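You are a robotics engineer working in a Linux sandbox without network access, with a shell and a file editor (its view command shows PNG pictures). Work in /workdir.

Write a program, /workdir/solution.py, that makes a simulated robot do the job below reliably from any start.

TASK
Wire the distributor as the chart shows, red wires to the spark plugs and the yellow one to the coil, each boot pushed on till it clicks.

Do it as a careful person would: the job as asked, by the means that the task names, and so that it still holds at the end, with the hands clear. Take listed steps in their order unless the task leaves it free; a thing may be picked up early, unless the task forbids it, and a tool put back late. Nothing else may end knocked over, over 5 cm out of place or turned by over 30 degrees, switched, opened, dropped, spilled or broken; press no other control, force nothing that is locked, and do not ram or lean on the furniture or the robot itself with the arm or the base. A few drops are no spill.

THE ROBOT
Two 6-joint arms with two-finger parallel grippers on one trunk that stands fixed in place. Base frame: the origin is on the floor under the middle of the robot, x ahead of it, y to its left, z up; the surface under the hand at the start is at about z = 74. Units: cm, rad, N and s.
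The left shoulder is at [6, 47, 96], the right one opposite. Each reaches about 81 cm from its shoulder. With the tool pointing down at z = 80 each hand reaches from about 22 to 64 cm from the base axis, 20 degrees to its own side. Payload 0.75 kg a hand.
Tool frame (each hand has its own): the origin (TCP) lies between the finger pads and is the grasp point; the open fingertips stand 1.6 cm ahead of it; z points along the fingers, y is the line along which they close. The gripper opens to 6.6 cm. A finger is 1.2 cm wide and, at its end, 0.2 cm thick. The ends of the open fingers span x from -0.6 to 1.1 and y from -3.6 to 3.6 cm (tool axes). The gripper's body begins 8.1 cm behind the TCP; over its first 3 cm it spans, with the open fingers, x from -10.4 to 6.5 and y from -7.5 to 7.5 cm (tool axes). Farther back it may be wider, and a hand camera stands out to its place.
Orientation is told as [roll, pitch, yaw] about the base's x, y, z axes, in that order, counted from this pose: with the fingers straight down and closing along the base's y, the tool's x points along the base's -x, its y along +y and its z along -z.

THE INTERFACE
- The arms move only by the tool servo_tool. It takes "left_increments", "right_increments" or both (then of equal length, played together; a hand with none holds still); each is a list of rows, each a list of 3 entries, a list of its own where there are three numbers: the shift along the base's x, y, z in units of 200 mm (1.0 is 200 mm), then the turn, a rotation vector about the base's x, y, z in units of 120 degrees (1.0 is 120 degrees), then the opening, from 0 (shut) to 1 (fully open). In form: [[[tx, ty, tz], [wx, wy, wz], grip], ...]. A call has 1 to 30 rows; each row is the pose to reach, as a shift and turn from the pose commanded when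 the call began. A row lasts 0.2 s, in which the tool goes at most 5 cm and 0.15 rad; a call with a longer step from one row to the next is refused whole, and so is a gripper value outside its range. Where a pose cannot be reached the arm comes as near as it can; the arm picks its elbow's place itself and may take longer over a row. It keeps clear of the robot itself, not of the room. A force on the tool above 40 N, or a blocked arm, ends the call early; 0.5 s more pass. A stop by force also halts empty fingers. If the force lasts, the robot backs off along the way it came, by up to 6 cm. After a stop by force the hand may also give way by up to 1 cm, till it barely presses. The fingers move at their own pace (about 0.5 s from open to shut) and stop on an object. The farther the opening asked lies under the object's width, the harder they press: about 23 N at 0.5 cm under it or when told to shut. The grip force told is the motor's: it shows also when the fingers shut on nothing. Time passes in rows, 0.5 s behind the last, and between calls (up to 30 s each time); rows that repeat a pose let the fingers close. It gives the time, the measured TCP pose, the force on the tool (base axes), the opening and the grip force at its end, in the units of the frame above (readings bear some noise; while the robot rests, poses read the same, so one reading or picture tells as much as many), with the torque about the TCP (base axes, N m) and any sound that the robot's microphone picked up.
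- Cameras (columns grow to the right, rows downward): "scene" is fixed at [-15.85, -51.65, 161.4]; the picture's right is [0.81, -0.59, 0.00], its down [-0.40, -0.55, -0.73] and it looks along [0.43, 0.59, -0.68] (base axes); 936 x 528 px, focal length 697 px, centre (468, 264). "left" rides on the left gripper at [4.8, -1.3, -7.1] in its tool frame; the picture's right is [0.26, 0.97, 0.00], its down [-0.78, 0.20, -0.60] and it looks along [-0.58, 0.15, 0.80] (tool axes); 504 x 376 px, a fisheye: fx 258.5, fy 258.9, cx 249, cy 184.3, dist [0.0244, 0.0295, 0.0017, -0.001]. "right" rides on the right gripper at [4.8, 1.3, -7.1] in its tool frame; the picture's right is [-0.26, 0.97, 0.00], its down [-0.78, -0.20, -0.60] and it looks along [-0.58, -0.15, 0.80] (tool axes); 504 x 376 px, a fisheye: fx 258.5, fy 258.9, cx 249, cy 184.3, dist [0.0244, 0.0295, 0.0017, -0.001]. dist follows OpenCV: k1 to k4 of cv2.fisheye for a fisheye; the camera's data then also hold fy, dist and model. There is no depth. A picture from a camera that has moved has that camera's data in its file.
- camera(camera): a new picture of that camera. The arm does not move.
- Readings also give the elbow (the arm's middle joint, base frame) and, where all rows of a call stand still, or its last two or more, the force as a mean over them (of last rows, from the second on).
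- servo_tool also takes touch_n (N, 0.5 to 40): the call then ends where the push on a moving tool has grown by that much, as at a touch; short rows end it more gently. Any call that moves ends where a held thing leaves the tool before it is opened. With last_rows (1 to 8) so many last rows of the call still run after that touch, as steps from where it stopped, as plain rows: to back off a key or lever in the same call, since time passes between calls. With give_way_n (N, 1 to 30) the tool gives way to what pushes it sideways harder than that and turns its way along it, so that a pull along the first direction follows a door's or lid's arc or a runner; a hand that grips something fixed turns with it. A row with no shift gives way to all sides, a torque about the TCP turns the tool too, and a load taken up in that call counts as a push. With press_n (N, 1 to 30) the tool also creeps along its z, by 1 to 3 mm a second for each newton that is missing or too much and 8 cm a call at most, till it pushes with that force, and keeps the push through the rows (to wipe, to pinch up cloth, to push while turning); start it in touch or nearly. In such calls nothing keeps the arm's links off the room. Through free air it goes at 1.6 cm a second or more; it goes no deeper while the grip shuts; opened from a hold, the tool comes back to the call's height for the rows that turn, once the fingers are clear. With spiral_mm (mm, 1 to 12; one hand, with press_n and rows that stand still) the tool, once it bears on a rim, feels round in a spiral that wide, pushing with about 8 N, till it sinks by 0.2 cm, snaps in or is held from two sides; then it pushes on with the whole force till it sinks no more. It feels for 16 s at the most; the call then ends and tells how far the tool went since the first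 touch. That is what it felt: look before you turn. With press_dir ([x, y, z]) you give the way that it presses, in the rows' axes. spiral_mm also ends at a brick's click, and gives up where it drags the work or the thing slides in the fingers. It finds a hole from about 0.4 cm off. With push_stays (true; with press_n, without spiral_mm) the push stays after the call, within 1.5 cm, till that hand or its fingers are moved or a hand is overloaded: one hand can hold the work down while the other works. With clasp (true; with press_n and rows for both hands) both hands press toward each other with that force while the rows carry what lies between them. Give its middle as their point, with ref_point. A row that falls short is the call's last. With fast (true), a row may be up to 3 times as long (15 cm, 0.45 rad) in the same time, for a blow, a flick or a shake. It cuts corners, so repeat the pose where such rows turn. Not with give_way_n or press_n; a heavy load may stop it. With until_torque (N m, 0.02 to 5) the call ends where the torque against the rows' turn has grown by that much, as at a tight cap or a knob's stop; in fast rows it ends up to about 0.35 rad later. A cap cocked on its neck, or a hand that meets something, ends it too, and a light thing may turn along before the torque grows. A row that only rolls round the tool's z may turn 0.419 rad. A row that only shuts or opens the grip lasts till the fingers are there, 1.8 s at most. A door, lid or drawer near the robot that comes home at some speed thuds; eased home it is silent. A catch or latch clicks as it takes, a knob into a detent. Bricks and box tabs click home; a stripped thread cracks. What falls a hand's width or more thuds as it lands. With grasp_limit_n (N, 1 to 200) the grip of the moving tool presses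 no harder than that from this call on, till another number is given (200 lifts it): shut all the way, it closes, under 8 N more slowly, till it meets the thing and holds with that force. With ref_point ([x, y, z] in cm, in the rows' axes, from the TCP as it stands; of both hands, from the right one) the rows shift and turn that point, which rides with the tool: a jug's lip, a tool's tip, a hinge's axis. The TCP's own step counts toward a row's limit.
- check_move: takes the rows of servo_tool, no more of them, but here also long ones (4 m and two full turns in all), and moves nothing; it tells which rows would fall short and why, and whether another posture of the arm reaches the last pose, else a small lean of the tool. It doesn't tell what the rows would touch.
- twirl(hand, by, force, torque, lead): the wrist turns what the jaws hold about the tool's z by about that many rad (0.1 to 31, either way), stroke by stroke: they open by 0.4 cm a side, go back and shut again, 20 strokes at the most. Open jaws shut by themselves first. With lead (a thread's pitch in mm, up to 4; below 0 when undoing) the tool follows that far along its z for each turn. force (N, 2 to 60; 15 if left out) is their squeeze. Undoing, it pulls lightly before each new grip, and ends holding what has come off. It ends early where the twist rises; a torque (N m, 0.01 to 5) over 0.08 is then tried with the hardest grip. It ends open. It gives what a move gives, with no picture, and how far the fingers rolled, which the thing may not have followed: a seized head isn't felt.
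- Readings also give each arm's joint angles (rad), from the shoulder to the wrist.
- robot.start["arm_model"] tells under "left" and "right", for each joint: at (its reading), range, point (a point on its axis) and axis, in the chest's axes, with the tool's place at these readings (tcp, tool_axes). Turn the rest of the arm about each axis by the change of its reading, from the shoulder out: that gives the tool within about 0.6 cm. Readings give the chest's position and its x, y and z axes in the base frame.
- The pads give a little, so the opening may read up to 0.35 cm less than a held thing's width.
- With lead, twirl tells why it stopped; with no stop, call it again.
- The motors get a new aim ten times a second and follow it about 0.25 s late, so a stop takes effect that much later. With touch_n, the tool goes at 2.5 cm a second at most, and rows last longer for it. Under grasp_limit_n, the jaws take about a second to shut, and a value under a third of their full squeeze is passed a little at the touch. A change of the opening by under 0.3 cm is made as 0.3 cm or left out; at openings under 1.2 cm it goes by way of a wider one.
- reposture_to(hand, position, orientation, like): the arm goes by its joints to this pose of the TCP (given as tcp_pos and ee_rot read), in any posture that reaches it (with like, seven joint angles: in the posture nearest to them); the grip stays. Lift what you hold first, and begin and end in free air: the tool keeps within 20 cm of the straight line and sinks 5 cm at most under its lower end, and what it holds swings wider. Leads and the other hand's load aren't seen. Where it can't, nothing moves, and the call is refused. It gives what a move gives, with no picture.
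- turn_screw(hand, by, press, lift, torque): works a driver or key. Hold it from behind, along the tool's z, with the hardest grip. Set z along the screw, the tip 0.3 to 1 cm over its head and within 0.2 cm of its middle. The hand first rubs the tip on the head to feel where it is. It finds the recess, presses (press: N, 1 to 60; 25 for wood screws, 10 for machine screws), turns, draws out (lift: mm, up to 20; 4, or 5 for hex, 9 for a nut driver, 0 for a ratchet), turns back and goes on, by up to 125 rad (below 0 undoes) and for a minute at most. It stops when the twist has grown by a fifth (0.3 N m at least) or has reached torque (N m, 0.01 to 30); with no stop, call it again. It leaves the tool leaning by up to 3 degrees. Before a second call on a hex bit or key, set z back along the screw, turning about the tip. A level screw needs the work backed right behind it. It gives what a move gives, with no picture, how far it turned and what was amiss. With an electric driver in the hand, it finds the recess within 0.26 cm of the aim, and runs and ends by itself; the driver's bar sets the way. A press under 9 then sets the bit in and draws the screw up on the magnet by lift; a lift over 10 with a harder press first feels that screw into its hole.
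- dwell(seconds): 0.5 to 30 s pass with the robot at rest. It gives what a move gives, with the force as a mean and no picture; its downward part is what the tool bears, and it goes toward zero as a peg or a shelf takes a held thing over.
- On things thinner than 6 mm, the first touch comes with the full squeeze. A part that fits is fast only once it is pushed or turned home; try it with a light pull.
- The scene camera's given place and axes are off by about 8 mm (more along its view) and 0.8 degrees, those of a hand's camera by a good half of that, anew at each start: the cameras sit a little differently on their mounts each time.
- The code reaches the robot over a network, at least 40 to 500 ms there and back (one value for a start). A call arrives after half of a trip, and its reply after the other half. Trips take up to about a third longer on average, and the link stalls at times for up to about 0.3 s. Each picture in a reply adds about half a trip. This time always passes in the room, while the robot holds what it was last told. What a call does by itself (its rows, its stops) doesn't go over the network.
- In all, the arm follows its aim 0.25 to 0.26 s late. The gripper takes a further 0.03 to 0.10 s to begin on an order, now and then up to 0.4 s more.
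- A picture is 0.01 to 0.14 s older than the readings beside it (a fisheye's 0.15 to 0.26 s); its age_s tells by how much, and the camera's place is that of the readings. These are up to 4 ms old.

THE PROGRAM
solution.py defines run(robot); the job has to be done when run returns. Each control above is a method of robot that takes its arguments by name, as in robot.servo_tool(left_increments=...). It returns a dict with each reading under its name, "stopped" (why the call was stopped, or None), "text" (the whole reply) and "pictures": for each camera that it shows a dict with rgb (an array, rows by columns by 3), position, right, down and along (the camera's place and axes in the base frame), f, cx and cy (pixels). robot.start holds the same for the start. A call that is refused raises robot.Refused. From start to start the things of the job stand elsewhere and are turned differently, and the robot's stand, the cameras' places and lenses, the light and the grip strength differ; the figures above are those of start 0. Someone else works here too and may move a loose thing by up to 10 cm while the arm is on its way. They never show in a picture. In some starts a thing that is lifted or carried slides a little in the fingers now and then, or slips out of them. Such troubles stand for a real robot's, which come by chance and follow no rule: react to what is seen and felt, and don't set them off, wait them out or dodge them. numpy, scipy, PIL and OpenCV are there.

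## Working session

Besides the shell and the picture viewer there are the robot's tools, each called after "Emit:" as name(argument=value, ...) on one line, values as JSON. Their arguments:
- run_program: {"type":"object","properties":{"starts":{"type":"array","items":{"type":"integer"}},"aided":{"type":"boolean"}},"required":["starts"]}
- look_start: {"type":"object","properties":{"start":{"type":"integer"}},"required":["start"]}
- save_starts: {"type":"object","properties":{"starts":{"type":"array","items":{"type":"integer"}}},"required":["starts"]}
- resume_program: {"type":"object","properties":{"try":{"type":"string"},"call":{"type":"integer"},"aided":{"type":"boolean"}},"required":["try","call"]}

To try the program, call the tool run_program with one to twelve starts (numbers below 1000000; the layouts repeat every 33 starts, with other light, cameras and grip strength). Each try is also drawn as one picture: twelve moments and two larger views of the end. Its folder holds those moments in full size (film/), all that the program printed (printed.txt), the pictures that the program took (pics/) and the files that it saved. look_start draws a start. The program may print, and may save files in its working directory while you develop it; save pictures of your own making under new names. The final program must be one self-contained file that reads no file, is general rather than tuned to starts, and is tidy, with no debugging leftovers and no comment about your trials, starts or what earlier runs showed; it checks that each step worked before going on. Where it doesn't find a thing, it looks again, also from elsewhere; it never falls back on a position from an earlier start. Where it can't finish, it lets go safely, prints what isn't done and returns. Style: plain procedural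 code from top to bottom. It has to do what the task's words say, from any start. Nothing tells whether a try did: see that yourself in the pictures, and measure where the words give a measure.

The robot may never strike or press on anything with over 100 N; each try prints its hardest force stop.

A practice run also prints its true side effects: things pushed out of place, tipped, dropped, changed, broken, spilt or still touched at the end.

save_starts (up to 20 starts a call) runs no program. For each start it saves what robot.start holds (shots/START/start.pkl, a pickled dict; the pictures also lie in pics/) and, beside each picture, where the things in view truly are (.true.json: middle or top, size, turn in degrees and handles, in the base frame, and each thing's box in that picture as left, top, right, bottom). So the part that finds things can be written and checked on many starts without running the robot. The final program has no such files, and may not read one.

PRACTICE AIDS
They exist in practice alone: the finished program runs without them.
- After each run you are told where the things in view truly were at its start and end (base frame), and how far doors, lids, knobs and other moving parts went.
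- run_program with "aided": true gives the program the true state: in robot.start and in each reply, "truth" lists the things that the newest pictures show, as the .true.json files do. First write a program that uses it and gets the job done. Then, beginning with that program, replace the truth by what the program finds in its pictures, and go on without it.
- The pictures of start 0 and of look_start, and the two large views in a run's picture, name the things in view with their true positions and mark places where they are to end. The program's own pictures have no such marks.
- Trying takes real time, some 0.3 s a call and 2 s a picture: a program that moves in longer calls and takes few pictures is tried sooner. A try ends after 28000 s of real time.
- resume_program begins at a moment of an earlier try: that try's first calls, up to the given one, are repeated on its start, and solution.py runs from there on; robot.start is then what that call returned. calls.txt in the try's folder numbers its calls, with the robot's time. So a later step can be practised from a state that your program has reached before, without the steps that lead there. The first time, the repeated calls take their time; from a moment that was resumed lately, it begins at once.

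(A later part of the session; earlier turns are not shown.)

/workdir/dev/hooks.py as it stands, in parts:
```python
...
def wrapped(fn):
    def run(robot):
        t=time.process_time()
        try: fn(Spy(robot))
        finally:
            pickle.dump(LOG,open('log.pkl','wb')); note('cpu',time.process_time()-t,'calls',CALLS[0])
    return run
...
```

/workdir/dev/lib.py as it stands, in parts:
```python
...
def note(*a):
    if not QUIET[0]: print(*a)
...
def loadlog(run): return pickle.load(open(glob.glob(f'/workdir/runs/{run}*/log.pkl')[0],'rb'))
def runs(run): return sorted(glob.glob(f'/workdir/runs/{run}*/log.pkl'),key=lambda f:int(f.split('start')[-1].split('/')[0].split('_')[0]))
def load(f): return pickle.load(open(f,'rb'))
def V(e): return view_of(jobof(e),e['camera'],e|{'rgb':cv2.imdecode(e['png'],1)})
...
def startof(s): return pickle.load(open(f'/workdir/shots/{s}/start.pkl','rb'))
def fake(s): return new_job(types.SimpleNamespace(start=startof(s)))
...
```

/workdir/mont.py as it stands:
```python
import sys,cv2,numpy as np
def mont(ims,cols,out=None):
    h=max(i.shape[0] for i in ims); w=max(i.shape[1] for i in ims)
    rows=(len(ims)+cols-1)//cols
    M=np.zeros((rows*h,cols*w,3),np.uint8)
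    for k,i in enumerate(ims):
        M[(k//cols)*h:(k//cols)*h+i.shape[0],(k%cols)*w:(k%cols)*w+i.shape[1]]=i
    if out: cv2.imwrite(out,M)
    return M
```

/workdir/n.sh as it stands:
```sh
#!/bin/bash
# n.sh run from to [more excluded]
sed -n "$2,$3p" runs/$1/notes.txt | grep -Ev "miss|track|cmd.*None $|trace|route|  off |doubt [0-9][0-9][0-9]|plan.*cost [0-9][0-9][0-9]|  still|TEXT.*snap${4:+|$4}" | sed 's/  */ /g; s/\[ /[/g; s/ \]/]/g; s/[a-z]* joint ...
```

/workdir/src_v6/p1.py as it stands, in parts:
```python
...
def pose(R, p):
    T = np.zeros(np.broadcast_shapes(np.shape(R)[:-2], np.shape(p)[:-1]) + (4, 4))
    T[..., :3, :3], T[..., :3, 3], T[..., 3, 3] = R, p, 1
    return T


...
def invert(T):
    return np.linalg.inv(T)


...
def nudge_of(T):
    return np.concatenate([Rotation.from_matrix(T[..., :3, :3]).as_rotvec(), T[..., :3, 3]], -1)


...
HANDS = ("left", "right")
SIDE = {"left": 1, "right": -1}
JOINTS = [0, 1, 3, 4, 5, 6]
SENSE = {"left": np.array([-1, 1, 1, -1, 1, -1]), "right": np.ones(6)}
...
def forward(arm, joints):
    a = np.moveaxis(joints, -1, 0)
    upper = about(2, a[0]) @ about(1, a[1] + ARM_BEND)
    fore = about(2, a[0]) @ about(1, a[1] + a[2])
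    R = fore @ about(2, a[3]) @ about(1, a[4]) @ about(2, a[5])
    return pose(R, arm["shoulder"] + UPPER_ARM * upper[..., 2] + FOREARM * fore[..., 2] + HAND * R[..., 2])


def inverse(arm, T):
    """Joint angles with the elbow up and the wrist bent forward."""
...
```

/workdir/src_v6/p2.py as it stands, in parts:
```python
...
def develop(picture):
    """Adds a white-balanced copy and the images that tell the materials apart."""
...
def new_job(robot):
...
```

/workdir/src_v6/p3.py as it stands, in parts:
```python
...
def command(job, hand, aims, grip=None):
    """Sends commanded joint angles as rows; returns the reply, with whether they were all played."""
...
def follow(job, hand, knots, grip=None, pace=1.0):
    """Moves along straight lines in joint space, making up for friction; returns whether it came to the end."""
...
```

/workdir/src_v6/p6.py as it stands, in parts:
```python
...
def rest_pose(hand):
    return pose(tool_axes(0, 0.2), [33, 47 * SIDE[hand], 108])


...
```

View /workdir/tmp_f.png

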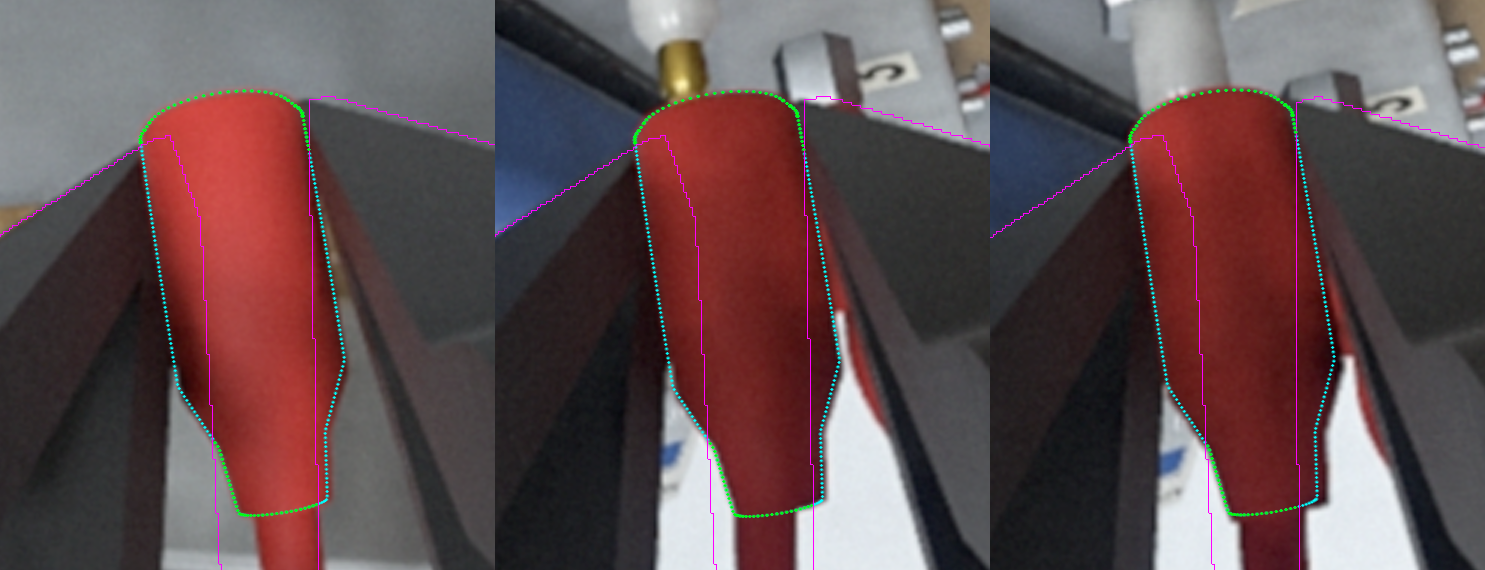

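```bash
cd /workdir/dev; python - <<'E'
from lib import *
np.set_printoptions(precision=3)
for f in runs('026')+runs('025'):
    L=load(f); e=L[-1]
    print(f.split('/')[-2],*[np.r_[e['mount'][h][:3,3],nudge_of(e['mount'][h])[:3]] for h in HANDS], e['shoulder']['right'])
E
```

```text
026_start27 [ 4.844 -1.26  -7.172 -0.544 -0.418  1.265] [ 4.713  1.363 -7.15  -0.449 -0.582  1.761] [  6. -47.  96.]
026_start99 [ 4.814 -1.234 -7.219 -0.547 -0.419  1.263] [ 4.654  1.268 -7.086 -0.451 -0.582  1.76 ] [  6. -47.  96.]
026_start100 [ 4.832 -1.242 -7.217 -0.543 -0.42   1.263] [ 4.637  1.282 -7.139 -0.449 -0.583  1.762] [  5.99 -47.    96.  ]
026_start101 [ 4.818 -1.242 -7.194 -0.546 -0.419  1.26 ] [ 4.932  1.365 -7.118 -0.451 -0.581  1.759] [  5.99 -47.02  96.01]
026_start104 [ 4.823 -1.332 -7.186 -0.544 -0.418  1.262] [ 4.895  1.317 -7.038 -0.449 -0.583  1.761] [  5.99 -46.99  96.02]
026_start108 [ 4.78  -1.313 -7.124 -0.544 -0.419  1.264] [ 4.928  1.202 -7.082 -0.45  -0.582  1.761] [  6.01 -47.    96.02]
026_start114 [ 4.816 -1.3   -7.14  -0.543 -0.418  1.263] [ 4.891  1.355 -7.036 -0.449 -0.583  1.76 ] [  6.   -46.99  96.01]
026_start116 [ 4.806 -1.254 -7.174 -0.546 -0.419  1.263] [ 4.7    1.307 -7.073 -0.449 -0.583  1.759] [  5.99 -47.    96.  ]
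026_start122 [ 4.776 -1.287 -7.2   -0.544 -0.42   1.264] [ 4.657  1.125 -7.073 -0.449 -0.583  1.761] [  5.99 -46.99  96.  ]
026_start128 [ 4.863 -1.274 -7.148 -0.545 -0.419  1.265] [ 4.659  1.297 -7.122 -0.449 -0.582  1.761] [  5.99 -46.99  95.99]
026_start130 [ 4.828 -1.281 -7.124 -0.543 -0.417  1.263] [ 5.019  1.373 -7.052 -0.448 -0.581  1.76 ] [  6.   -46.99  96.02]
026_start131 [ 4.714 -1.28  -7.212 -0.545 -0.421  1.264] [ 4.829  1.079 -7.089 -0.449 -0.587  1.76 ] [  5.98 -47.    95.99]
025_start19 [ 4.797 -1.268 -7.203 -0.544 -0.42   1.263] [ 4.927  1.361 -7.039 -0.448 -0.584  1.76 ] [  5.99 -46.98  96.  ]
025_start20 [ 4.81  -1.284 -7.166 -0.544 -0.418  1.263] [ 4.979  1.208 -7.069 -0.449 -0.584  1.758] [  6.01 -46.99  96.01]
025_start21 [ 4.818 -1.275 -7.183 -0.546 -0.416  1.264] [ 4.649  1.193 -7.033 -0.45  -0.58   1.758] [  6.   -46.98  96.02]
025_start22 [ 4.825 -1.248 -7.155 -0.545 -0.418  1.263] [ 4.659  1.345 -6.998 -0.45  -0.583  1.759] [  6.   -47.    96.02]
025_start24 [ 4.784 -1.262 -7.215 -0.544 -0.42   1.262] [ 4.952  1.339 -7.121 -0.45  -0.583  1.759] [  5.99 -47.03  95.99]
025_start25 [ 4.812 -1.261 -7.215 -0.544 -0.419  1.264] [ 4.664  1.362 -7.086 -0.45  -0.586  1.76 ] [  6. -47.  96.]
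025_start26 [ 4.769 -1.309 -7.166 -0.545 -0.419  1.262] [ 4.864  1.25  -7.085 -0.45  -0.586  1.761] [  6. -47.  96.]
025_start27 [ 4.844 -1.26  -7.172 -0.544 -0.418  1.265] [ 4.713  1.363 -7.15  -0.449 -0.582  1.761] [  6. -47.  96.]
025_start28 [ 4.833 -1.261 -7.205 -0.546 -0.419  1.264] [ 4.639  1.322 -7.111 -0.45  -0.581  1.762] [  6.   -47.    96.01]
025_start37 [ 4.767 -1.257 -7.199 -0.547 -0.419  1.265] [ 4.618  1.209 -7.086 -0.452 -0.582  1.761] [  5.99 -46.99  96.  ]
025_start43 [ 4.804 -1.271 -7.166 -0.543 -0.416  1.263] [ 4.907  1.168 -7.037 -0.444 -0.584  1.761] [  6.02 -47.01  95.99]
025_start51 [ 4.733 -1.284 -7.238 -0.543 -0.42   1.263] [ 4.923  1.184 -7.075 -0.448 -0.583  1.761] [  5.97 -47.    96.  ]
```

```bash
cd /workdir/dev; python - <<'E'
from lib import *
np.set_printoptions(precision=3)
for s in sorted(map(int,os.listdir('/workdir/shots')))[:16]:
    st=startof(s); job=fake(s); o=[]
    for h in HANDS:
        R=Rotation.from_euler("xyz",st[h+"_ee_rot"]).as_matrix()*[-1,1,-1]; T=pose(R,st[h+'_tcp_pos'])
        m=invert(T)@develop(st['pictures'][h])['reported']
        o+=[m[:3,3],nudge_of(invert(T)@forward(job[h],job[h]['joints']))]
    print(s,*o)
print(startof(0)['arm_model']['right']); print(startof(5)['arm_model']['right'])
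E
```

```text
0 [ 4.8   -1.286 -7.22 ] [-0.     0.     0.001  0.035 -0.016 -0.011] [ 4.954  1.236 -7.088] [-0.     0.002 -0.001  0.055  0.003  0.017]
1 [ 4.84  -1.305 -7.178] [-0.     0.001  0.002 -0.02   0.006  0.014] [ 4.885  1.371 -7.059] [-0.001  0.001 -0.002  0.054  0.027  0.005]
2 [ 4.802 -1.321 -7.212] [ 0.001  0.002 -0.     0.005 -0.03   0.032] [ 4.934  1.245 -7.071] [ 0.001  0.002  0.     0.046 -0.021 -0.027]
3 [ 4.821 -1.281 -7.222] [ 0.001  0.     0.002  0.012  0.009 -0.001] [ 4.832  1.456 -7.078] [ 0.002  0.001 -0.001  0.042  0.018  0.084]
4 [ 4.757 -1.267 -7.221] [ 0.001  0.002 -0.     0.005  0.039  0.028] [ 4.907  1.102 -7.058] [ 0.001  0.001  0.     0.03  -0.05   0.005]
5 [ 4.772 -1.291 -7.198] [ 0.001  0.     0.001 -0.012 -0.004  0.012] [ 4.863  1.061 -7.051] [-0.     0.002 -0.001  0.05  -0.011  0.057]
6 [ 4.797 -1.241 -7.173] [-0.    -0.    -0.    -0.019  0.052  0.026] [ 4.873  1.185 -7.08 ] [0.001 0.001 0.    0.018 0.003 0.002]
7 [ 4.773 -1.311 -7.202] [ 0.002  0.002 -0.001 -0.016 -0.006  0.007] [ 4.92   1.198 -7.057] [ 0.001  0.002 -0.     0.015 -0.03   0.057]
8 [ 4.809 -1.258 -7.191] [ 0.    -0.001 -0.     0.007  0.028 -0.008] [ 4.701  1.14  -7.095] [-0.     0.002 -0.002  0.025  0.001  0.051]
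9 [ 4.843 -1.299 -7.236] [-0.002  0.    -0.    -0.024  0.036  0.041] [ 4.896  1.429 -7.061] [ 0.002  0.002 -0.002  0.027  0.04   0.044]
10 [ 4.805 -1.324 -7.164] [ 0.001  0.001 -0.    -0.008 -0.037  0.035] [ 4.847  1.395 -7.073] [-0.001  0.001  0.    -0.011 -0.019 -0.048]
11 [ 4.794 -1.267 -7.145] [ 0.002 -0.001  0.002 -0.011 -0.014 -0.022] [ 4.947  1.275 -7.051] [ 0.002  0.    -0.002  0.035  0.024  0.066]
12 [ 4.81  -1.268 -7.2  ] [-0.001  0.001 -0.     0.004 -0.033 -0.001] [ 4.687  1.255 -7.043] [-0.    -0.001 -0.002  0.082 -0.01  -0.028]
13 [ 4.821 -1.24  -7.215] [ 0.     0.001  0.001 -0.002 -0.014  0.009] [ 4.613  1.264 -7.063] [-0.    -0.001  0.    -0.037  0.008 -0.014]
14 [ 4.826 -1.278 -7.22 ] [-0.002  0.001  0.002  0.016  0.032 -0.038] [ 4.583  1.362 -6.864] [ 0.     0.003 -0.002  0.028  0.034  0.011]
15 [ 4.795 -1.3   -7.176] [-0.    -0.     0.002 -0.011 -0.019  0.01 ] [ 4.911  1.286 -7.048] [-0.002 -0.001 -0.    -0.048  0.006 -0.037]
{'at': [-0.00175, -0.06824, 0.0, 1.7291, -0.00227, 1.48981, -0.00314], 'range': [[-3.05433, 3.05433], [-1.81514, 1.22173], [0.0, 0.0], [0.03491, 3.10669], [-3.05433, 3.05433], [-1.8326, 2.19911], [-3.05433, 3.05433]], 'point': [[6.0, -47.0, -4.8], [6.0, -47.0, 0.0], [6.0, -47.0, 0.0], [9.89, -47.01, 30.34], [29.81, -47.04, 28.54], [39.77, -47.06, 27.64], [39.68, -47.08, 17.16]], 'axis': [[0.0, 0.0, 1.0], [0.0018, 1.0, 0.0], [0.0, 0.0, 0.0], [0.0018, 1.0, 0.0], [0.9959, -0.0018, -0.0899], [0.0016, 1.0, -0.0023], [-0.009, -0.0022, -1.0]], 'slides': [False, False, False, False, False, False, False], 'tcp': [39.6, -47.11, 7.67], 'tool_axes': [[-1.0, -0.0008, 0.0082], [-0.0008, 1.0, -0.0022], [-0.0082, -0.0022, -1.0]]}
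{'at': [1.10759, 0.71698, 0.0, 0.44785, -0.00035, 1.99142, 1.10444], 'range': [[-3.05433, 3.05433], [-1.81514, 1.22173], [0.0, 0.0], [0.03491, 3.10669], [-3.05433, 3.05433], [-1.8326, 2.19911], [-3.05433, 3.05433]], 'point': [[6.0, -47.0, -4.81], [6.0, -47.0, 0.0], [6.0, -47.0, 0.0], [16.81, -25.35, 18.7], [25.02, -8.91, 26.6], [29.13, -0.69, 30.55], [29.06, -0.83, 20.07]], 'axis': [[0.0, 0.0, 1.0], [-0.8947, 0.4468, 0.0], [0.0, 0.0, 0.0], [-0.8947, 0.4468, 0.0], [0.4104, 0.822, 0.3949], [-0.8946, 0.4469, -0.0003], [-0.0063, -0.0133, -0.9999]], 'slides': [False, False, False, False, False, False, False], 'tcp': [29.01, -0.95, 10.57], 'tool_axes': [[-1.0, -0.0022, 0.0055], [-0.0023, 0.9999, -0.0133], [-0.0055, -0.0133, -0.9999]]}
```

```bash
cd /workdir/runs/026_start131; ls; ls pics | head -8; ls pics | wc -l; sed -n 140,147p calls.txt | cut -c1-300; cat pics/$(ls pics | grep json | sed -n 30p)
```

```text
calls.txt
film
film.png
log.pkl
notes.txt
pics
printed.txt
solution.py
000_left.json
000_left.png
000_right.json
000_right.png
000_scene.json
000_scene.png
004_scene.json
004_scene.png
348
140 357.5 s camera
141 362.1 s servo_tool
142 362.5 s camera
143 364.9 s servo_tool
144 365.2 s camera
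145 367.7 s servo_tool
146 368.1 s camera
147 370.4 s servo_tool
{"position": [48.56, -25.9, 84.08], "right": [-0.9483, 0.2967, -0.1126], "down": [0.0574, 0.5093, 0.8587], "along": [0.3121, 0.8078, -0.5], "f": 258.5, "cx": 249.0, "cy": 184.3, "fy": 258.9, "dist": [0.0244, 0.0295, 0.0017, -0.001], "model": "fisheye", "age_s": 0.19}
```

```bash
cd /workdir; cat build.py; cat > dev/x_mount.py <<'E'
def run0(robot):
    job=new_job(robot); np.set_printoptions(precision=3)
    def tcp(r,h): return pose(Rotation.from_euler("xyz",r[h+"_ee_rot"]).as_matrix()*[-1,1,-1],r[h+'_tcp_pos'])
    def show(tag,h,r):
        C=develop(r['pictures'][h])['reported']; q=SENSE[h]*np.array(r[h+'_joint angles'])[JOINTS]
        m=invert(tcp(r,h))@C; f=invert(forward(job[h],q))@C
        note(tag,h,'q',q,'mount',m[:3,3],nudge_of(m)[:3],'byjoints',f[:3,3],'inv-q',1e3*(inverse(job[h],tcp(r,h))-q))
    for h in HANDS: show('start',h,robot.start)
    for h in HANDS: show('again',h,robot.camera(camera=h))
    for h in HANDS: follow(job,h,inverse(job[h],rest_pose(h)),1.0)
    for h in HANDS:
        show('rest',h,robot.camera(camera=h))
        for q in ([0.47,0.3,1.7,1.12,0.71,-1.75],[1.0,0.3,1.2,-.4,.6,.7],[0,0,1.8,0,1.5,2],[0,0,1.8,0,1.5,-2],[0,0,1.8,0,1.5,0]):
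            q=np.array(q)*(1 if h=='right' else [-1,1,1,-1,1,-1])
            follow(job,h,q); r=robot.camera(camera=h); show('pose',h,r); note('   servo vs camera reply',1e3*(job[h]['joints']-inverse(job[h],tcp(r,h))))
            show('pose',h,robot.camera(camera=h))
run=wrapped(run0)
E
python build.py dev dev/x_mount.py
```

```text
import sys,glob,re
# build.py dev [extra files] | final
mode=sys.argv[1]
src=''.join(open(f).read() for f in sorted(glob.glob('/workdir/src/p[0-9].py')))
if mode=='final':
    src=''.join(l for l in src.splitlines(True) if not l.rstrip().endswith('# dev'))
else:
    src+='\n'+open('/workdir/dev/hooks.py').read()+''.join(open(f).read() for f in sys.argv[2:])
open('/workdir/solution.py','w').write(src); compile(src,'solution.py','exec')
```

Emit:
run_program(starts=[131], aided=true)

```text
start 131: the program crashed; ended at 1 s after 1 calls; force stops 0; side effects: none; picture: runs/027_start131/film.png
truly, at the start (base frame, cm): red plug wire middle [48.2, 23.7, 74.4]; red boot middle [33.2, 22.4, 74.9], turned -94.0 degrees; red boot middle [62.9, 20.2, 74.9], turned -94.0 degrees; red plug wire middle [40.1, 25.5, 75.2]; red boot middle [26.3, 19.7, 75.1], turned -81.0 degrees; red boot middle [55.2, 26.8, 75.0], turned -77.0 degrees; red plug wire middle [50.3, 40.5, 74.4]; red boot middle [35.5, 43.4, 74.9], turned -110.0 degrees; red boot middle [63.4, 33.1, 74.9], turned -110.0 degrees; red plug wire middle [48.2, -25.9, 74.4]; red boot middle [33.4, -22.7, 74.9], turned -93.0 degrees; red boot middle [63.2, -24.1, 74.9], turned -93.0 degrees; yellow coil wire middle [50.9, -32.5, 74.4]; yellow boot middle [35.8, -31.4, 74.9], turned -85.0 degrees; yellow boot middle [65.5, -28.7, 74.9], turned -85.0 degrees
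truly, at the end (base frame, cm): red plug wire middle [48.2, 23.7, 74.4]; red boot middle [33.2, 22.4, 74.9], turned -94.0 degrees; red boot middle [62.9, 20.2, 74.9], turned -94.0 degrees; red plug wire middle [40.1, 25.5, 75.2]; red boot middle [26.3, 19.7, 75.1], turned -81.0 degrees; red boot middle [55.2, 26.8, 75.0], turned -77.0 degrees; red plug wire middle [50.3, 40.5, 74.4]; red boot middle [35.5, 43.4, 74.9], turned -110.0 degrees; red boot middle [63.4, 33.1, 74.9], turned -110.0 degrees; red plug wire middle [48.2, -25.9, 74.4]; red boot middle [33.4, -22.7, 74.9], turned -93.0 degrees; red boot middle [63.2, -24.1, 74.9], turned -93.0 degrees; yellow coil wire middle [50.9, -32.5, 74.4]; yellow boot middle [35.8, -31.4, 74.9], turned -85.0 degrees; yellow boot middle [65.5, -28.7, 74.9], turned -85.0 degrees
Traceback (most recent call last):
  File "solution.py", line 1653, in run
    try: fn(Spy(robot))
         ~~^^^^^^^^^^^^
  File "solution.py", line 1672, in run0
    for h in HANDS: show('again',h,robot.camera(camera=h))
                    ~~~~^^^^^^^^^^^^^^^^^^^^^^^^^^^^^^^^^^
  File "solution.py", line 1668, in show
    C=develop(r['pictures'][h])['reported']; q=SENSE[h]*np.array(r[h+'_joint angles'])[JOINTS]
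                                                                 ~^^^^^^^^^^^^^^^^^^^
KeyError: 'left_joint angles'
```

```bash
cd /workdir; cat > dev/x_mount.py <<'E'
def run0(robot):
    job=new_job(robot); np.set_printoptions(precision=3)
    def tcp(r,h): return pose(Rotation.from_euler("xyz",r[h+"_ee_rot"]).as_matrix()*[-1,1,-1],r[h+'_tcp_pos'])
    def show(tag,h,r,c):
        C=develop(c['pictures'][h])['reported']; q=SENSE[h]*np.array(r[h+'_joint angles'])[JOINTS]
        m=invert(tcp(r,h))@C; f=invert(forward(job[h],q))@C
        note(tag,h,'q',q.round(2),'mount',m[:3,3],nudge_of(m)[:3],'byjoints',f[:3,3],'inv-q',(1e3*(inverse(job[h],tcp(r,h))-q)).round(),list(r.get('pictures',[])))
    for h in HANDS: show('start',h,robot.start,robot.start)
    for h in HANDS: show('again',h,robot.dwell(seconds=.5),robot.camera(camera=h))
    for h in HANDS: follow(job,h,inverse(job[h],rest_pose(h)),1.0)
    for h in HANDS:
        for q in ([0.47,0.3,1.7,1.12,0.71,-1.75],[1.0,0.3,1.2,-.4,.6,.7],[0,0,1.8,0,1.5,2],[0,0,1.8,0,1.5,-2],[0,0,1.8,0,1.5,0]):
            q=np.array(q)*(1 if h=='right' else [-1,1,1,-1,1,-1])
            follow(job,h,q); r=command(job,h,[job[h]['aim']]); show('pose',h,r,robot.camera(camera=h))
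            show('   2',h,robot.dwell(seconds=.5),robot.camera(camera=h))
run=wrapped(run0)
E
python build.py dev dev/x_mount.py
```

```text
(no output)
```

Emit:
run_program(starts=[131], aided=true)

```text
start 131: the program ran to its end; ended at 121 s after 60 calls; force stops 0; side effects: none; picture: runs/028_start131/film.png
truly, at the start (base frame, cm): red plug wire middle [48.2, 23.7, 74.4]; red boot middle [33.2, 22.4, 74.9], turned -94.0 degrees; red boot middle [62.9, 20.2, 74.9], turned -94.0 degrees; red plug wire middle [40.1, 25.5, 75.2]; red boot middle [26.3, 19.7, 75.1], turned -81.0 degrees; red boot middle [55.2, 26.8, 75.0], turned -77.0 degrees; red plug wire middle [50.3, 40.5, 74.4]; red boot middle [35.5, 43.4, 74.9], turned -110.0 degrees; red boot middle [63.4, 33.1, 74.9], turned -110.0 degrees; red plug wire middle [48.2, -25.9, 74.4]; red boot middle [33.4, -22.7, 74.9], turned -93.0 degrees; red boot middle [63.2, -24.1, 74.9], turned -93.0 degrees; yellow coil wire middle [50.9, -32.5, 74.4]; yellow boot middle [35.8, -31.4, 74.9], turned -85.0 degrees; yellow boot middle [65.5, -28.7, 74.9], turned -85.0 degrees
truly, at the end (base frame, cm): red plug wire middle [48.2, 23.7, 74.4]; red boot middle [33.2, 22.4, 74.9], turned -94.0 degrees; red boot middle [62.9, 20.2, 74.9], turned -94.0 degrees; red plug wire middle [40.1, 25.5, 75.2]; red boot middle [26.3, 19.7, 75.1], turned -81.0 degrees; red boot middle [55.2, 26.8, 75.0], turned -77.0 degrees; red plug wire middle [50.3, 40.5, 74.4]; red boot middle [35.5, 43.4, 74.9], turned -110.0 degrees; red boot middle [63.4, 33.1, 74.9], turned -110.0 degrees; red plug wire middle [48.2, -25.9, 74.4]; red boot middle [33.4, -22.7, 74.9], turned -93.0 degrees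; red boot middle [63.2, -24.1, 74.9], turned -93.0 degrees; yellow coil wire middle [50.9, -32.5, 74.4]; yellow boot middle [35.8, -31.4, 74.9], turned -85.0 degrees; yellow boot middle [65.5, -28.7, 74.9], turned -85.0 degrees; wiring chart middle [77.5, 35.8, 87.3], turned -89.0 degrees
```

```bash
cd /workdir; grep mount runs/028_start131/notes.txt | sed 's/  */ /g; s/\[ /[/g' | cut -c1-220
```

```text
start left q [-0.69 0.05 1.54 -0. 1.56 -0.69] mount [4.742 -1.269 -7.187] [-0.544 -0.421 1.262] byjoints [4.714 -1.28 -7.212] inv-q [-0. 2. -3. 2. 2. 1.] ['scene', 'right', 'left']
start right q [1.06 0.34 1.12 0. 1.69 1.06] mount [4.859 1.116 -7.03 ] [-0.448 -0.585 1.759] byjoints [4.829 1.079 -7.089] inv-q [-1. -1. -1. -2. 1. 1.] ['scene', 'right', 'left']
again left q [-0.69 0.05 1.54 -0. 1.56 -0.69] mount [4.745 -1.274 -7.194] [-0.543 -0.42 1.265] byjoints [4.724 -1.29 -7.212] inv-q [0. 1. -1. 0. 1. -1.] []
again right q [1.06 0.34 1.12 0. 1.69 1.06] mount [4.859 1.12 -7.018] [-0.448 -0.586 1.758] byjoints [4.826 1.075 -7.091] inv-q [-1. -2. -0. -1. 1. 1.] []
pose left q [-0.47 0.3 1.7 -1.13 0.71 1.76] mount [4.703 -1.198 -7.14 ] [-0.546 -0.42 1.265] byjoints [4.679 -1.222 -7.104] inv-q [-1. 1. -1. -1. 0. -0.] []
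 2 left q [-0.47 0.3 1.7 -1.13 0.71 1.76] mount [4.701 -1.192 -7.142] [-0.546 -0.42 1.264] byjoints [4.716 -1.242 -7.083] inv-q [-1. 1. 0. -1. -1. -0.] []
pose left q [-1. 0.31 1.2 0.4 0.6 -0.7 ] mount [4.675 -1.297 -7.119] [-0.546 -0.42 1.264] byjoints [4.676 -1.331 -7.131] inv-q [0. -0. 0. -4. -1. 2.] []
 2 left q [-1. 0.31 1.2 0.4 0.6 -0.7 ] mount [4.658 -1.3 -7.124] [-0.544 -0.42 1.263] byjoints [4.602 -1.254 -7.138] inv-q [1. -1. 0. -0. -1. -1.] []
pose left q [-0. -0. 1.8 -0. 1.5 -2. ] mount [4.795 -1.269 -7.233] [-0.542 -0.417 1.264] byjoints [4.799 -1.275 -7.166] inv-q [-1. 2. -0. 2. 2. -1.] []
 2 left q [-0. -0. 1.8 -0. 1.5 -2. ] mount [4.799 -1.259 -7.232] [-0.541 -0.418 1.265] byjoints [4.797 -1.294 -7.25 ] inv-q [-0. 1. -3. 1. 3. -3.] []
pose left q [0. -0. 1.79 0. 1.5 2. ] mount [4.811 -1.256 -7.223] [-0.545 -0.418 1.265] byjoints [4.796 -1.256 -7.281] inv-q [0. -1. -2. -1. 1. -1.] []
 2 left q [0. -0.01 1.79 0. 1.5 2. ] mount [4.818 -1.242 -7.231] [-0.545 -0.419 1.265] byjoints [4.799 -1.249 -7.187] inv-q [-0. 0. 1. -1. -1. -1.] []
pose left q [0. 0. 1.81 -0.01 1.49 0.01] mount [4.794 -1.309 -7.22 ] [-0.544 -0.419 1.263] byjoints [4.765 -1.289 -7.243] inv-q [1. 0. -1. -1. -0. 1.] []
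 2 left q [0. 0. 1.81 -0.01 1.49 0.01] mount [4.784 -1.299 -7.222] [-0.544 -0.419 1.264] byjoints [4.77 -1.289 -7.212] inv-q [1. -0. 0. -1. -2. 0.] []
pose right q [0.47 0.3 1.7 1.12 0.7 -1.76] mount [4.918 1.351 -7.204] [-0.447 -0.583 1.757] byjoints [4.898 1.342 -7.188] inv-q [0. 1. -2. -1. 2. 2.] []
 2 right q [0.47 0.3 1.7 1.12 0.7 -1.76] mount [4.922 1.341 -7.203] [-0.448 -0.582 1.758] byjoints [4.92 1.362 -7.165] inv-q [1. 1. -0. -0. -1. 1.] []
pose right q [1. 0.29 1.2 -0.4 0.6 0.7 ] mount [4.883 1.196 -7.26 ] [-0.449 -0.583 1.758] byjoints [4.889 1.148 -7.223] inv-q [-1. 1. 0. -2. -0. 2.] []
 2 right q [1. 0.29 1.2 -0.4 0.6 0.7 ] mount [4.867 1.205 -7.27 ] [-0.449 -0.583 1.758] byjoints [4.814 1.189 -7.258] inv-q [-0. 0. -1. -2. -1. 2.] []
pose right q [-0. 0. 1.81 0.01 1.49 2. ] mount [4.619 1.247 -7.069] [-0.449 -0.581 1.759] byjoints [4.629 1.253 -7.093] inv-q [1. -0. -1. -2. 1. 3.] []
 2 right q [-0. -0. 1.81 0.01 1.49 2. ] mount [4.593 1.223 -7.069] [-0.45 -0.58 1.76] byjoints [4.616 1.249 -7.019] inv-q [1. 2. -1. -1. 2. 2.] []
pose right q [0. -0. 1.8 -0. 1.49 -2. ] mount [4.903 1.435 -7.031] [-0.445 -0.584 1.76 ] byjoints [4.905 1.404 -7.018] inv-q [1. 2. -1. -1. 1. 0.] []
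 2 right q [0. -0. 1.8 -0. 1.49 -2. ] mount [4.898 1.431 -7.042] [-0.446 -0.582 1.76 ] byjoints [4.893 1.431 -7.046] inv-q [0. 1. -1. -0. 2. -0.] []
pose right q [0. 0. 1.8 0. 1.5 0. ] mount [4.882 1.123 -7.054] [-0.45 -0.584 1.759] byjoints [4.883 1.11 -7.057] inv-q [-0. 0. -0. -1. 1. 1.] []
 2 right q [0. 0. 1.8 0. 1.5 0. ] mount [4.884 1.123 -7.064] [-0.449 -0.584 1.759] byjoints [4.881 1.11 -7.047] inv-q [-0. 0. 0. -1. -0. 1.] []
```

```bash
cd /workdir/dev; python - <<'E'
from lib import *
np.set_printoptions(precision=3)
B={h:[] for h in HANDS}
for s in sorted(map(int,os.listdir('/workdir/shots'))):
    st=startof(s)
    for h in HANDS:
        R=Rotation.from_euler("xyz",st[h+"_ee_rot"]).as_matrix()*[-1,1,-1]; T=pose(R,st[h+'_tcp_pos'])
        B[h].append(np.array(st['pictures'][h]['position'])-(T@[4.8,-1.3*SIDE[h],-7.1,1])[:3])
for h in HANDS: print(h,len(B[h]),np.mean(B[h],0),np.std(B[h],0),np.abs(B[h]-np.mean(B[h],0)).max(0))
print(np.array(B['right'])[:12])
E
```

```text
left 40 [-0.007  0.028  0.094] [0.029 0.03  0.03 ] [0.101 0.056 0.127]
right 40 [-0.005 -0.017 -0.04 ] [0.122 0.101 0.035] [0.221 0.222 0.198]
[[-0.154 -0.064 -0.01 ]
 [-0.086  0.07  -0.041]
 [-0.134 -0.056 -0.027]
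 [-0.033  0.155 -0.024]
 [-0.107 -0.199 -0.039]
 [-0.063 -0.24  -0.045]
 [-0.073 -0.116 -0.018]
 [-0.12  -0.103 -0.042]
 [ 0.099 -0.16  -0.004]
 [-0.097  0.129 -0.04 ]
 [-0.047  0.094 -0.027]
 [-0.147 -0.026 -0.047]]
```

```bash
cd /workdir; echo 108; sed -n 321,411p runs/026_start108/notes.txt | grep -E "option|plan" | cut -c1-150| sed 's/  */ /g; s/bow \[[^]]*\]//' | head -14;  W=160 ./n.sh 026_start108 411 500 "push " | head -24; echo 100; sed -n 352,445p runs/026_start100/notes.txt | grep -E "option|plan" | cut -c1-150| sed 's/  */ /g; s/bow \[[^]]*\]//' | head -12; W=150 ./n.sh 026_start100 728 950 "push " | head -60
```

```text
108
 option [64.96 -9.75 81.58 -0.46 0.21 0.87] doubt 0.0 fit 0.99  TRUE [65.2, -10.8, 82.1] y164 t32
 plan left [64.96 -9.75 81.58 -0.46 0.21 0.87] cost 659.6 slant 40 depth 1.0 skew 0 aside 0.0 roll 220 gap -4.83
 plan right [64.96 -9.75 81.58 -0.46 0.21 0.87] cost 41.2 slant 55 depth 1.0 skew 0 aside 0.0 roll 70 gap -0.06
 option [ 64.89 -10.06 81.9 -0.45 0.37 0.81] doubt 0.1 fit 0.98  TRUE [65.2, -10.8, 82.1] y164 t32
 plan left [ 64.89 -10.06 81.9 -0.45 0.37 0.81] cost 830.8 slant 40 depth 1.0 skew 0 aside 0.0 roll 180 gap -5.56
 plan right [ 64.89 -10.06 81.9 -0.45 0.37 0.81] cost 37.0 slant 55 depth 1.0 skew 0 aside 0.0 roll 50 gap 0.01
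 option [29.69 26.06 73.74 1. 0.03 0.05] doubt 118.8 fit 1.00  TRUE [31.3, 26.5, 74.9] y-89 t90
 option [60.8 26.27 73.4 -1. -0.02 0.02] doubt 119.5 fit 1.00  TRUE [61.1, 26.7, 74.9] y-90 t90
 option [31.08 26.47 74.38 0.99 -0.04 -0.14] doubt 116.9 fit 0.99  TRUE [31.3, 26.5, 74.9] y-89 t90
 option [30.99 26.72 75.08 0.88 0.25 -0.4 ] doubt 116.5 fit 1.00  TRUE [31.3, 26.5, 74.9] y-89 t90
 option [54.42 -0.02 91.7 -0.86 0.49 0.13] doubt 19.8 fit 0.74  TRUE [52.7, 0.9, 85.5] y-76 t2
 plan left [54.42 -0.02 91.7 -0.86 0.49 0.13] cost 131.0 slant 40 depth 0.7 skew 0 aside 0.0 roll 310 gap 0.13
 plan right [54.42 -0.02 91.7 -0.86 0.49 0.13] cost 5.1 slant 63 depth 1.0 skew 0 aside 0.0 roll 50 gap 2.03
 option [62.12 5.17 78. 0.51 -0.77 0.39] doubt 34.1 fit 0.72  TRUE [52.7, 0.9, 85.5] y-76 t2
=== step rehang ['tower 4'] call 162
 plan right cost 8.4
 held mouth [1.03 -0.07 2.2] axis [-0.63 -0.01 -0.78] fit 0.95 w 1.59 world [43.81 2.63 86.95 0. -0.03 1.] TRUE [44.1, 2.4, 86.9] y-51 t1
 TEXT 175  heard: pop |  stopped in row 7 (right hand): the force on the tool passed its limit at 40 N
 cmd right 11 t 401.4 F [0.2, 0.1, 4.7] w 1.59 stopped in row 7 (right hand): the force on the tool passed its limit at 40 N
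 held mouth [0.95 -0.08 2.26] axis [-0.58 -0.01 -0.81] fit 0.98 w 1.59 world [43.87 2.7 88.37 -0.02 -0.06 1.] TRUE [44.2, 2.4, 88.3] y-52 t2
 seat tower 4 spin 290 cost 6.0 [1.07 0.7 1.14 -0.59 0.87 0.94] cable 3.7
 upright 0.0 -30.0 16.0 0.55 cost -4.9 snag 0.0
 TEXT 177   stopped in row 4 (right hand): the force on the tool passed its limit at 40 N
 cmd right 20 t 403.2 F [-7.9, -13.4, 2.2] w 1.56 stopped in row 4 (right hand): the force on the tool passed its limit at 40 N
 held mouth [0.29 -0.05 2.58] axis [-0.25 0.01 -0.97] fit 0.84 w 1.56 world [44.04 3.2 92.04 -0.36 -0.12 0.92] TRUE [44.6, 3.0, 91.9] y-89 t20
 over [1.05 0.84 5.21] lean [-0.36 -0.12]
 seat tower 4 spin 290 cost 28.4 [0.99 0.96 0.54 -0.22 1.43 0.62] cable 3.7
 held mouth [0.28 -0.04 2.58] axis [-0.25 0. -0.97] fit 0.90 w 1.56 world [43.75 2.77 91.44 -0. 0. 1.] TRUE [44.3, 2.5, 91.4] y-91 t3
 over [-0.04 0.07 4.38] lean [-0. 0.]
 held mouth [0.27 -0.04 2.59] axis [-0.25 0. -0.97] fit 0.75 w 1.56 world [43.96 2.78 89.64 -0.01 -0.01 1.] TRUE [44.5, 2.5, 89.4] y-91 t3
 over [0.15 0.12 2.7] lean [-0.01 -0.01]
 held mouth [0.32 -0.05 2.57] axis [-0.26 0. -0.97] fit 0.88 w 1.56 world [43.71 2.69 87.91 0. 0.01 1.] TRUE [44.2, 2.5, 87.7] y-91 t4
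 over [-0.09 0.02 0.96] lean [0. 0.]
 cmd right 1 t 428.1 F [8.7, 14.8, 19.1] w 1.56 None snap
 held mouth [0.33 -0.05 2.55] axis [-0.26 0.01 -0.96] fit 0.83 w 1.56 world [43.66 2.67 87.21 0. 0. 1.] TRUE [44.2, 2.4, 86.9] y-90 t4
=== result tower 4 True 
100
 option [57.9 -7.02 79.46 -0.44 0.16 0.88] doubt 0.1 fit 1.00  TRUE [57.9, -8.6, 80.4] y-158 t29
 plan left [57.9 -7.02 79.46 -0.44 0.16 0.88] cost 646.6 slant 40 depth 1.0 skew 0 aside 0.0 roll 200 gap -5.48
 plan right [57.9 -7.02 79.46 -0.44 0.16 0.88] cost 167.5 slant 40 depth 1.0 skew 0 aside 0.0 roll 40 gap -1.27
 option [57.91 -7.14 79. -0.47 0.28 0.84] doubt 0.3 fit 0.99  TRUE [57.9, -8.6, 80.4] y-158 t29
 plan left [57.91 -7.14 79. -0.47 0.28 0.84] cost 769.9 slant 40 depth 1.0 skew 0 aside 0.0 roll 190 gap -7.18
 plan right [57.91 -7.14 79. -0.47 0.28 0.84] cost 187.3 slant 47 depth 1.0 skew 0 aside 0.0 roll 30 gap -1.41
 option [57.22 17.34 74.14 -0.96 0.23 0.19] doubt 124.7 fit 0.99  TRUE [57.4, 17.2, 74.9] y-100 t90
 option [25.93 27.19 72.26 0.99 -0.03 -0.16] doubt 133.3 fit 0.88  TRUE [25.2, 27.1, 74.9] y-92 t90
 option [27.72 22.55 74.9 0.95 0.05 -0.31] doubt 117.1 fit 0.99  TRUE [27.9, 22.3, 74.9] y-100 t90
 option [25.02 27.68 74.49 1. -0.05 0.02] doubt 129.6 fit 0.97  TRUE [25.2, 27.1, 74.9] y-92 t90
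 option [53.68 -1.27 82.46 -0.7 0.38 -0.61] doubt 25.8 fit 0.71  TRUE [57.9, -8.6, 80.4] y-158 t29
 option [54.87 -2.25 84.62 -0.89 0.41 -0.21] doubt 46.8 fit 0.59  TRUE [57.9, -8.6, 80.4] y-158 t29
=== step ['tower 2', 'plug 2'] call 291
 option [24.52 27.39 74.16 0.98 -0.02 0.18] doubt 2.7 fit 0.92  TRUE [25.2, 27.1, 74.9] y-92 t90
 plan left [24.52 27.39 74.16 0.98 -0.02 0.18] cost 8.9 slant 55 depth 1.0 roll 70 gap 0.41
 plan left [24.52 27.39 74.16 0.98 -0.02 0.18] cost 42.8 slant 55 depth 1.0 roll 70 gap 0.41
 plan left [24.52 27.39 74.16 0.98 -0.02 0.18] cost 43.7 slant 55 depth 1.0 roll 70 gap 0.41
 option [55.42 26.36 73.04 -1. 0.02 0.08] doubt 20.1 fit 0.75  TRUE [54.9, 25.9, 74.9] y-91 t90
 option [26.43 22.26 71.48 0.94 -0.04 0.35] doubt 31.2 fit 0.69  TRUE [27.9, 22.3, 74.9] y-100 t90
 plan left [24.52 27.39 74.16 0.98 -0.02 0.18] cost 8.9 slant 55 depth 1.0 roll 70 gap 0.41
 again [24.79 27.48 74.9 0.99 -0.04 0.12] surprise 0.7 fit 0.96 lying 0.7 TRUE [25.2, 27.1, 74.9] y-92 t90
 plan left [24.79 27.48 74.9 0.99 -0.04 0.12] cost 8.8 slant 55 depth 1.0 roll 70 gap 0.41
 again [24.8 27.49 74.91 0.99 -0.04 0.11] surprise 0.0 fit 0.95 lying 1.1 TRUE [25.2, 27.1, 74.9] y-92 t90
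 held mouth [1.44 0.1 1.7] axis [-0.82 -0.02 -0.57] fit 0.91 w 1.69 world [24.68 27.65 74.97 1. -0.04 0.] TRUE [25.0, 27.3, 75.0] y-93 t92
 seat tower 2 spin 80 cost 6.2 [-1.45 0.75 1.21 0.94 1.37 -1.97] cable 5.1
 upright 0.0 30.0 16.0 0.55 cost -4.9 snag 0.0
 held mouth [1.41 0.07 1.79] axis [-0.85 -0.01 -0.52] fit 0.42 w 1.62 world [29.12 -2.19 91.03 0.06 0.02 1.] TRUE [29.0, -2.6, 91.0] y-96 t7
 over [0. 0.04 4.15] lean [-0. -0.]
 held mouth [1.46 0.04 1.7] axis [-0.86 -0.01 -0.52] fit 0.42 w 1.62 world [29.05 -2.2 89.36 0.06 0.01 1.] TRUE [29.0, -2.6, 89.3] y-96 t7
 over [0.01 0.08 2.49] lean [-0. -0.01]
 held mouth [1.58 -0. 1.5] axis [-0.88 0. -0.47] fit 0.58 w 1.62 world [28.93 -2.31 88.13 0.12 0.04 0.99] TRUE [29.0, -2.6, 88.1] y-96 t7
 over [-0.24 -0.15 1.23] lean [0.12 0.04]
 held mouth [1.57 -0.01 1.5] axis [-0.88 0. -0.47] fit 0.47 w 1.62 world [28.91 -2.33 89.09 0.13 0.04 0.99] TRUE [29.0, -2.7, 89.0] y-96 t8
 over [-0.29 -0.16 2.2] lean [0.13 0.03]
 held: not seen
 over [0.01 -0. 2.64] lean [0. 0.01]
 held mouth [1.58 -0.01 1.5] axis [-0.88 0. -0.47] fit 0.44 w 1.62 world [28.91 -2.27 88.18 -0. -0. 1.] TRUE [29.0, -2.6, 88.1] y-97 t0
 over [-0.01 -0.04 1.25] lean [-0. -0.]
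 cmd left 1 t 675.0 F [-1.3, -0.5, 16.7] w 1.6 None snap
 held mouth [1.6 0.02 1.51] axis [-0.89 -0. -0.46] fit 0.70 w 1.60 world [28.84 -2.29 86.93 -0.01 -0.02 1.] TRUE [28.9, -2.6, 86.9] y-103 t2
=== result tower 2 True 
=== step ['plug 2'] call 327
 option [38.71 19.2 80.03 -0.19 -0.21 0.96] doubt 28.4 fit 0.69  TRUE [39.0, 19.1, 80.2] y55 t28
 option [38.65 19.28 79.92 -0.2 -0.55 0.81] doubt 0.0 fit 0.94  TRUE [39.0, 19.1, 80.2] y55 t28
 plan left [38.65 19.28 79.92 -0.2 -0.55 0.81] cost 2.4 slant 40 depth 0.3 roll 280 gap 1.10
 moved? [] TRUE [39.0, 19.1, 80.2] y55 t28
=== step ['plug 2'] call 335
 option [38.38 18.94 79.41 -0.4 -0.91 0.08] doubt 12.0 fit 0.99  TRUE [39.0, 19.1, 80.2] y55 t28
 plan left [38.38 18.94 79.41 -0.4 -0.91 0.08] cost 11.5 slant 63 depth 1.0 roll 310 gap 1.11
 option [38.61 19.66 80.36 -0.24 -0.37 0.9] doubt 12.1 fit 0.87  TRUE [39.0, 19.1, 80.2] y55 t28
 plan left [38.61 19.66 80.36 -0.24 -0.37 0.9] cost 4.8 slant 47 depth 0.3 roll 250 gap 0.82
 moved? [] TRUE [39.0, 19.1, 80.2] y55 t28
=== step ['plug 2'] call 341
 option [38.15 18.38 78.34 -0.29 -0.66 0.69] doubt 26.0 fit 0.96  TRUE [39.0, 19.1, 80.2] y55 t28
 option [39.1 19.05 79.61 -0.18 -0.48 0.86] doubt 24.0 fit 0.95  TRUE [39.0, 19.1, 80.2] y55 t28
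 plan left [39.1 19.05 79.61 -0.18 -0.48 0.86] cost 6.8 slant 47 depth 0.3 roll 340 gap 1.28
 option [40.25 20.74 79. -0.14 -0.42 0.9] doubt 24.1 fit 0.96  TRUE [39.0, 19.1, 80.2] y55 t28
 plan left [40.25 20.74 79. -0.14 -0.42 0.9] cost 4.6 slant 55 depth 1.0 roll 10 gap 2.37
 option [57.2 1.79 79.86 0.15 0.98 0.14] doubt 19.3 fit 0.79  TRUE [57.4, 17.2, 74.9] y-100 t90
=== check 0 {'tower 3': 0.57, 'plug 3': 1.0, 'plug 4': 0.92, 'tower 4': 0.78, 'centre tower': 1.0, 'coil': 1.0, 'tower 2': 1.0}
=== step rehang ['tower 2'] call 371
 plan left cost 15.7
```

```bash
cd /workdir/dev; cat > hue.py <<'E'
# hue.py run colour calls... : picture and colour image
from lib import *
L=loadlog(sys.argv[1]); ims=[]
for c in map(int,sys.argv[3:]):
    e=min([e for e in L if e['camera']!='scene'],key=lambda e:abs(e['call']-c)); v=V(e)
    im=v['rgb'][:,:,::-1].copy(); cv2.putText(im,str(e['call']),(5,370),0,.6,(0,255,255),2)
    ims.append(np.vstack([im,cv2.applyColorMap(np.uint8(255*np.clip(v[sys.argv[2]]/1.5,0,1)),cv2.COLORMAP_JET)]))
im=np.hstack(ims); s=min(1,1500/im.shape[1]); cv2.imwrite('/workdir/tmp_f.png',cv2.resize(im,None,fx=s,fy=s,interpolation=cv2.INTER_AREA))
E
python hue.py 026_start100 red 308 314 334 341
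```

```text
(no output)
```

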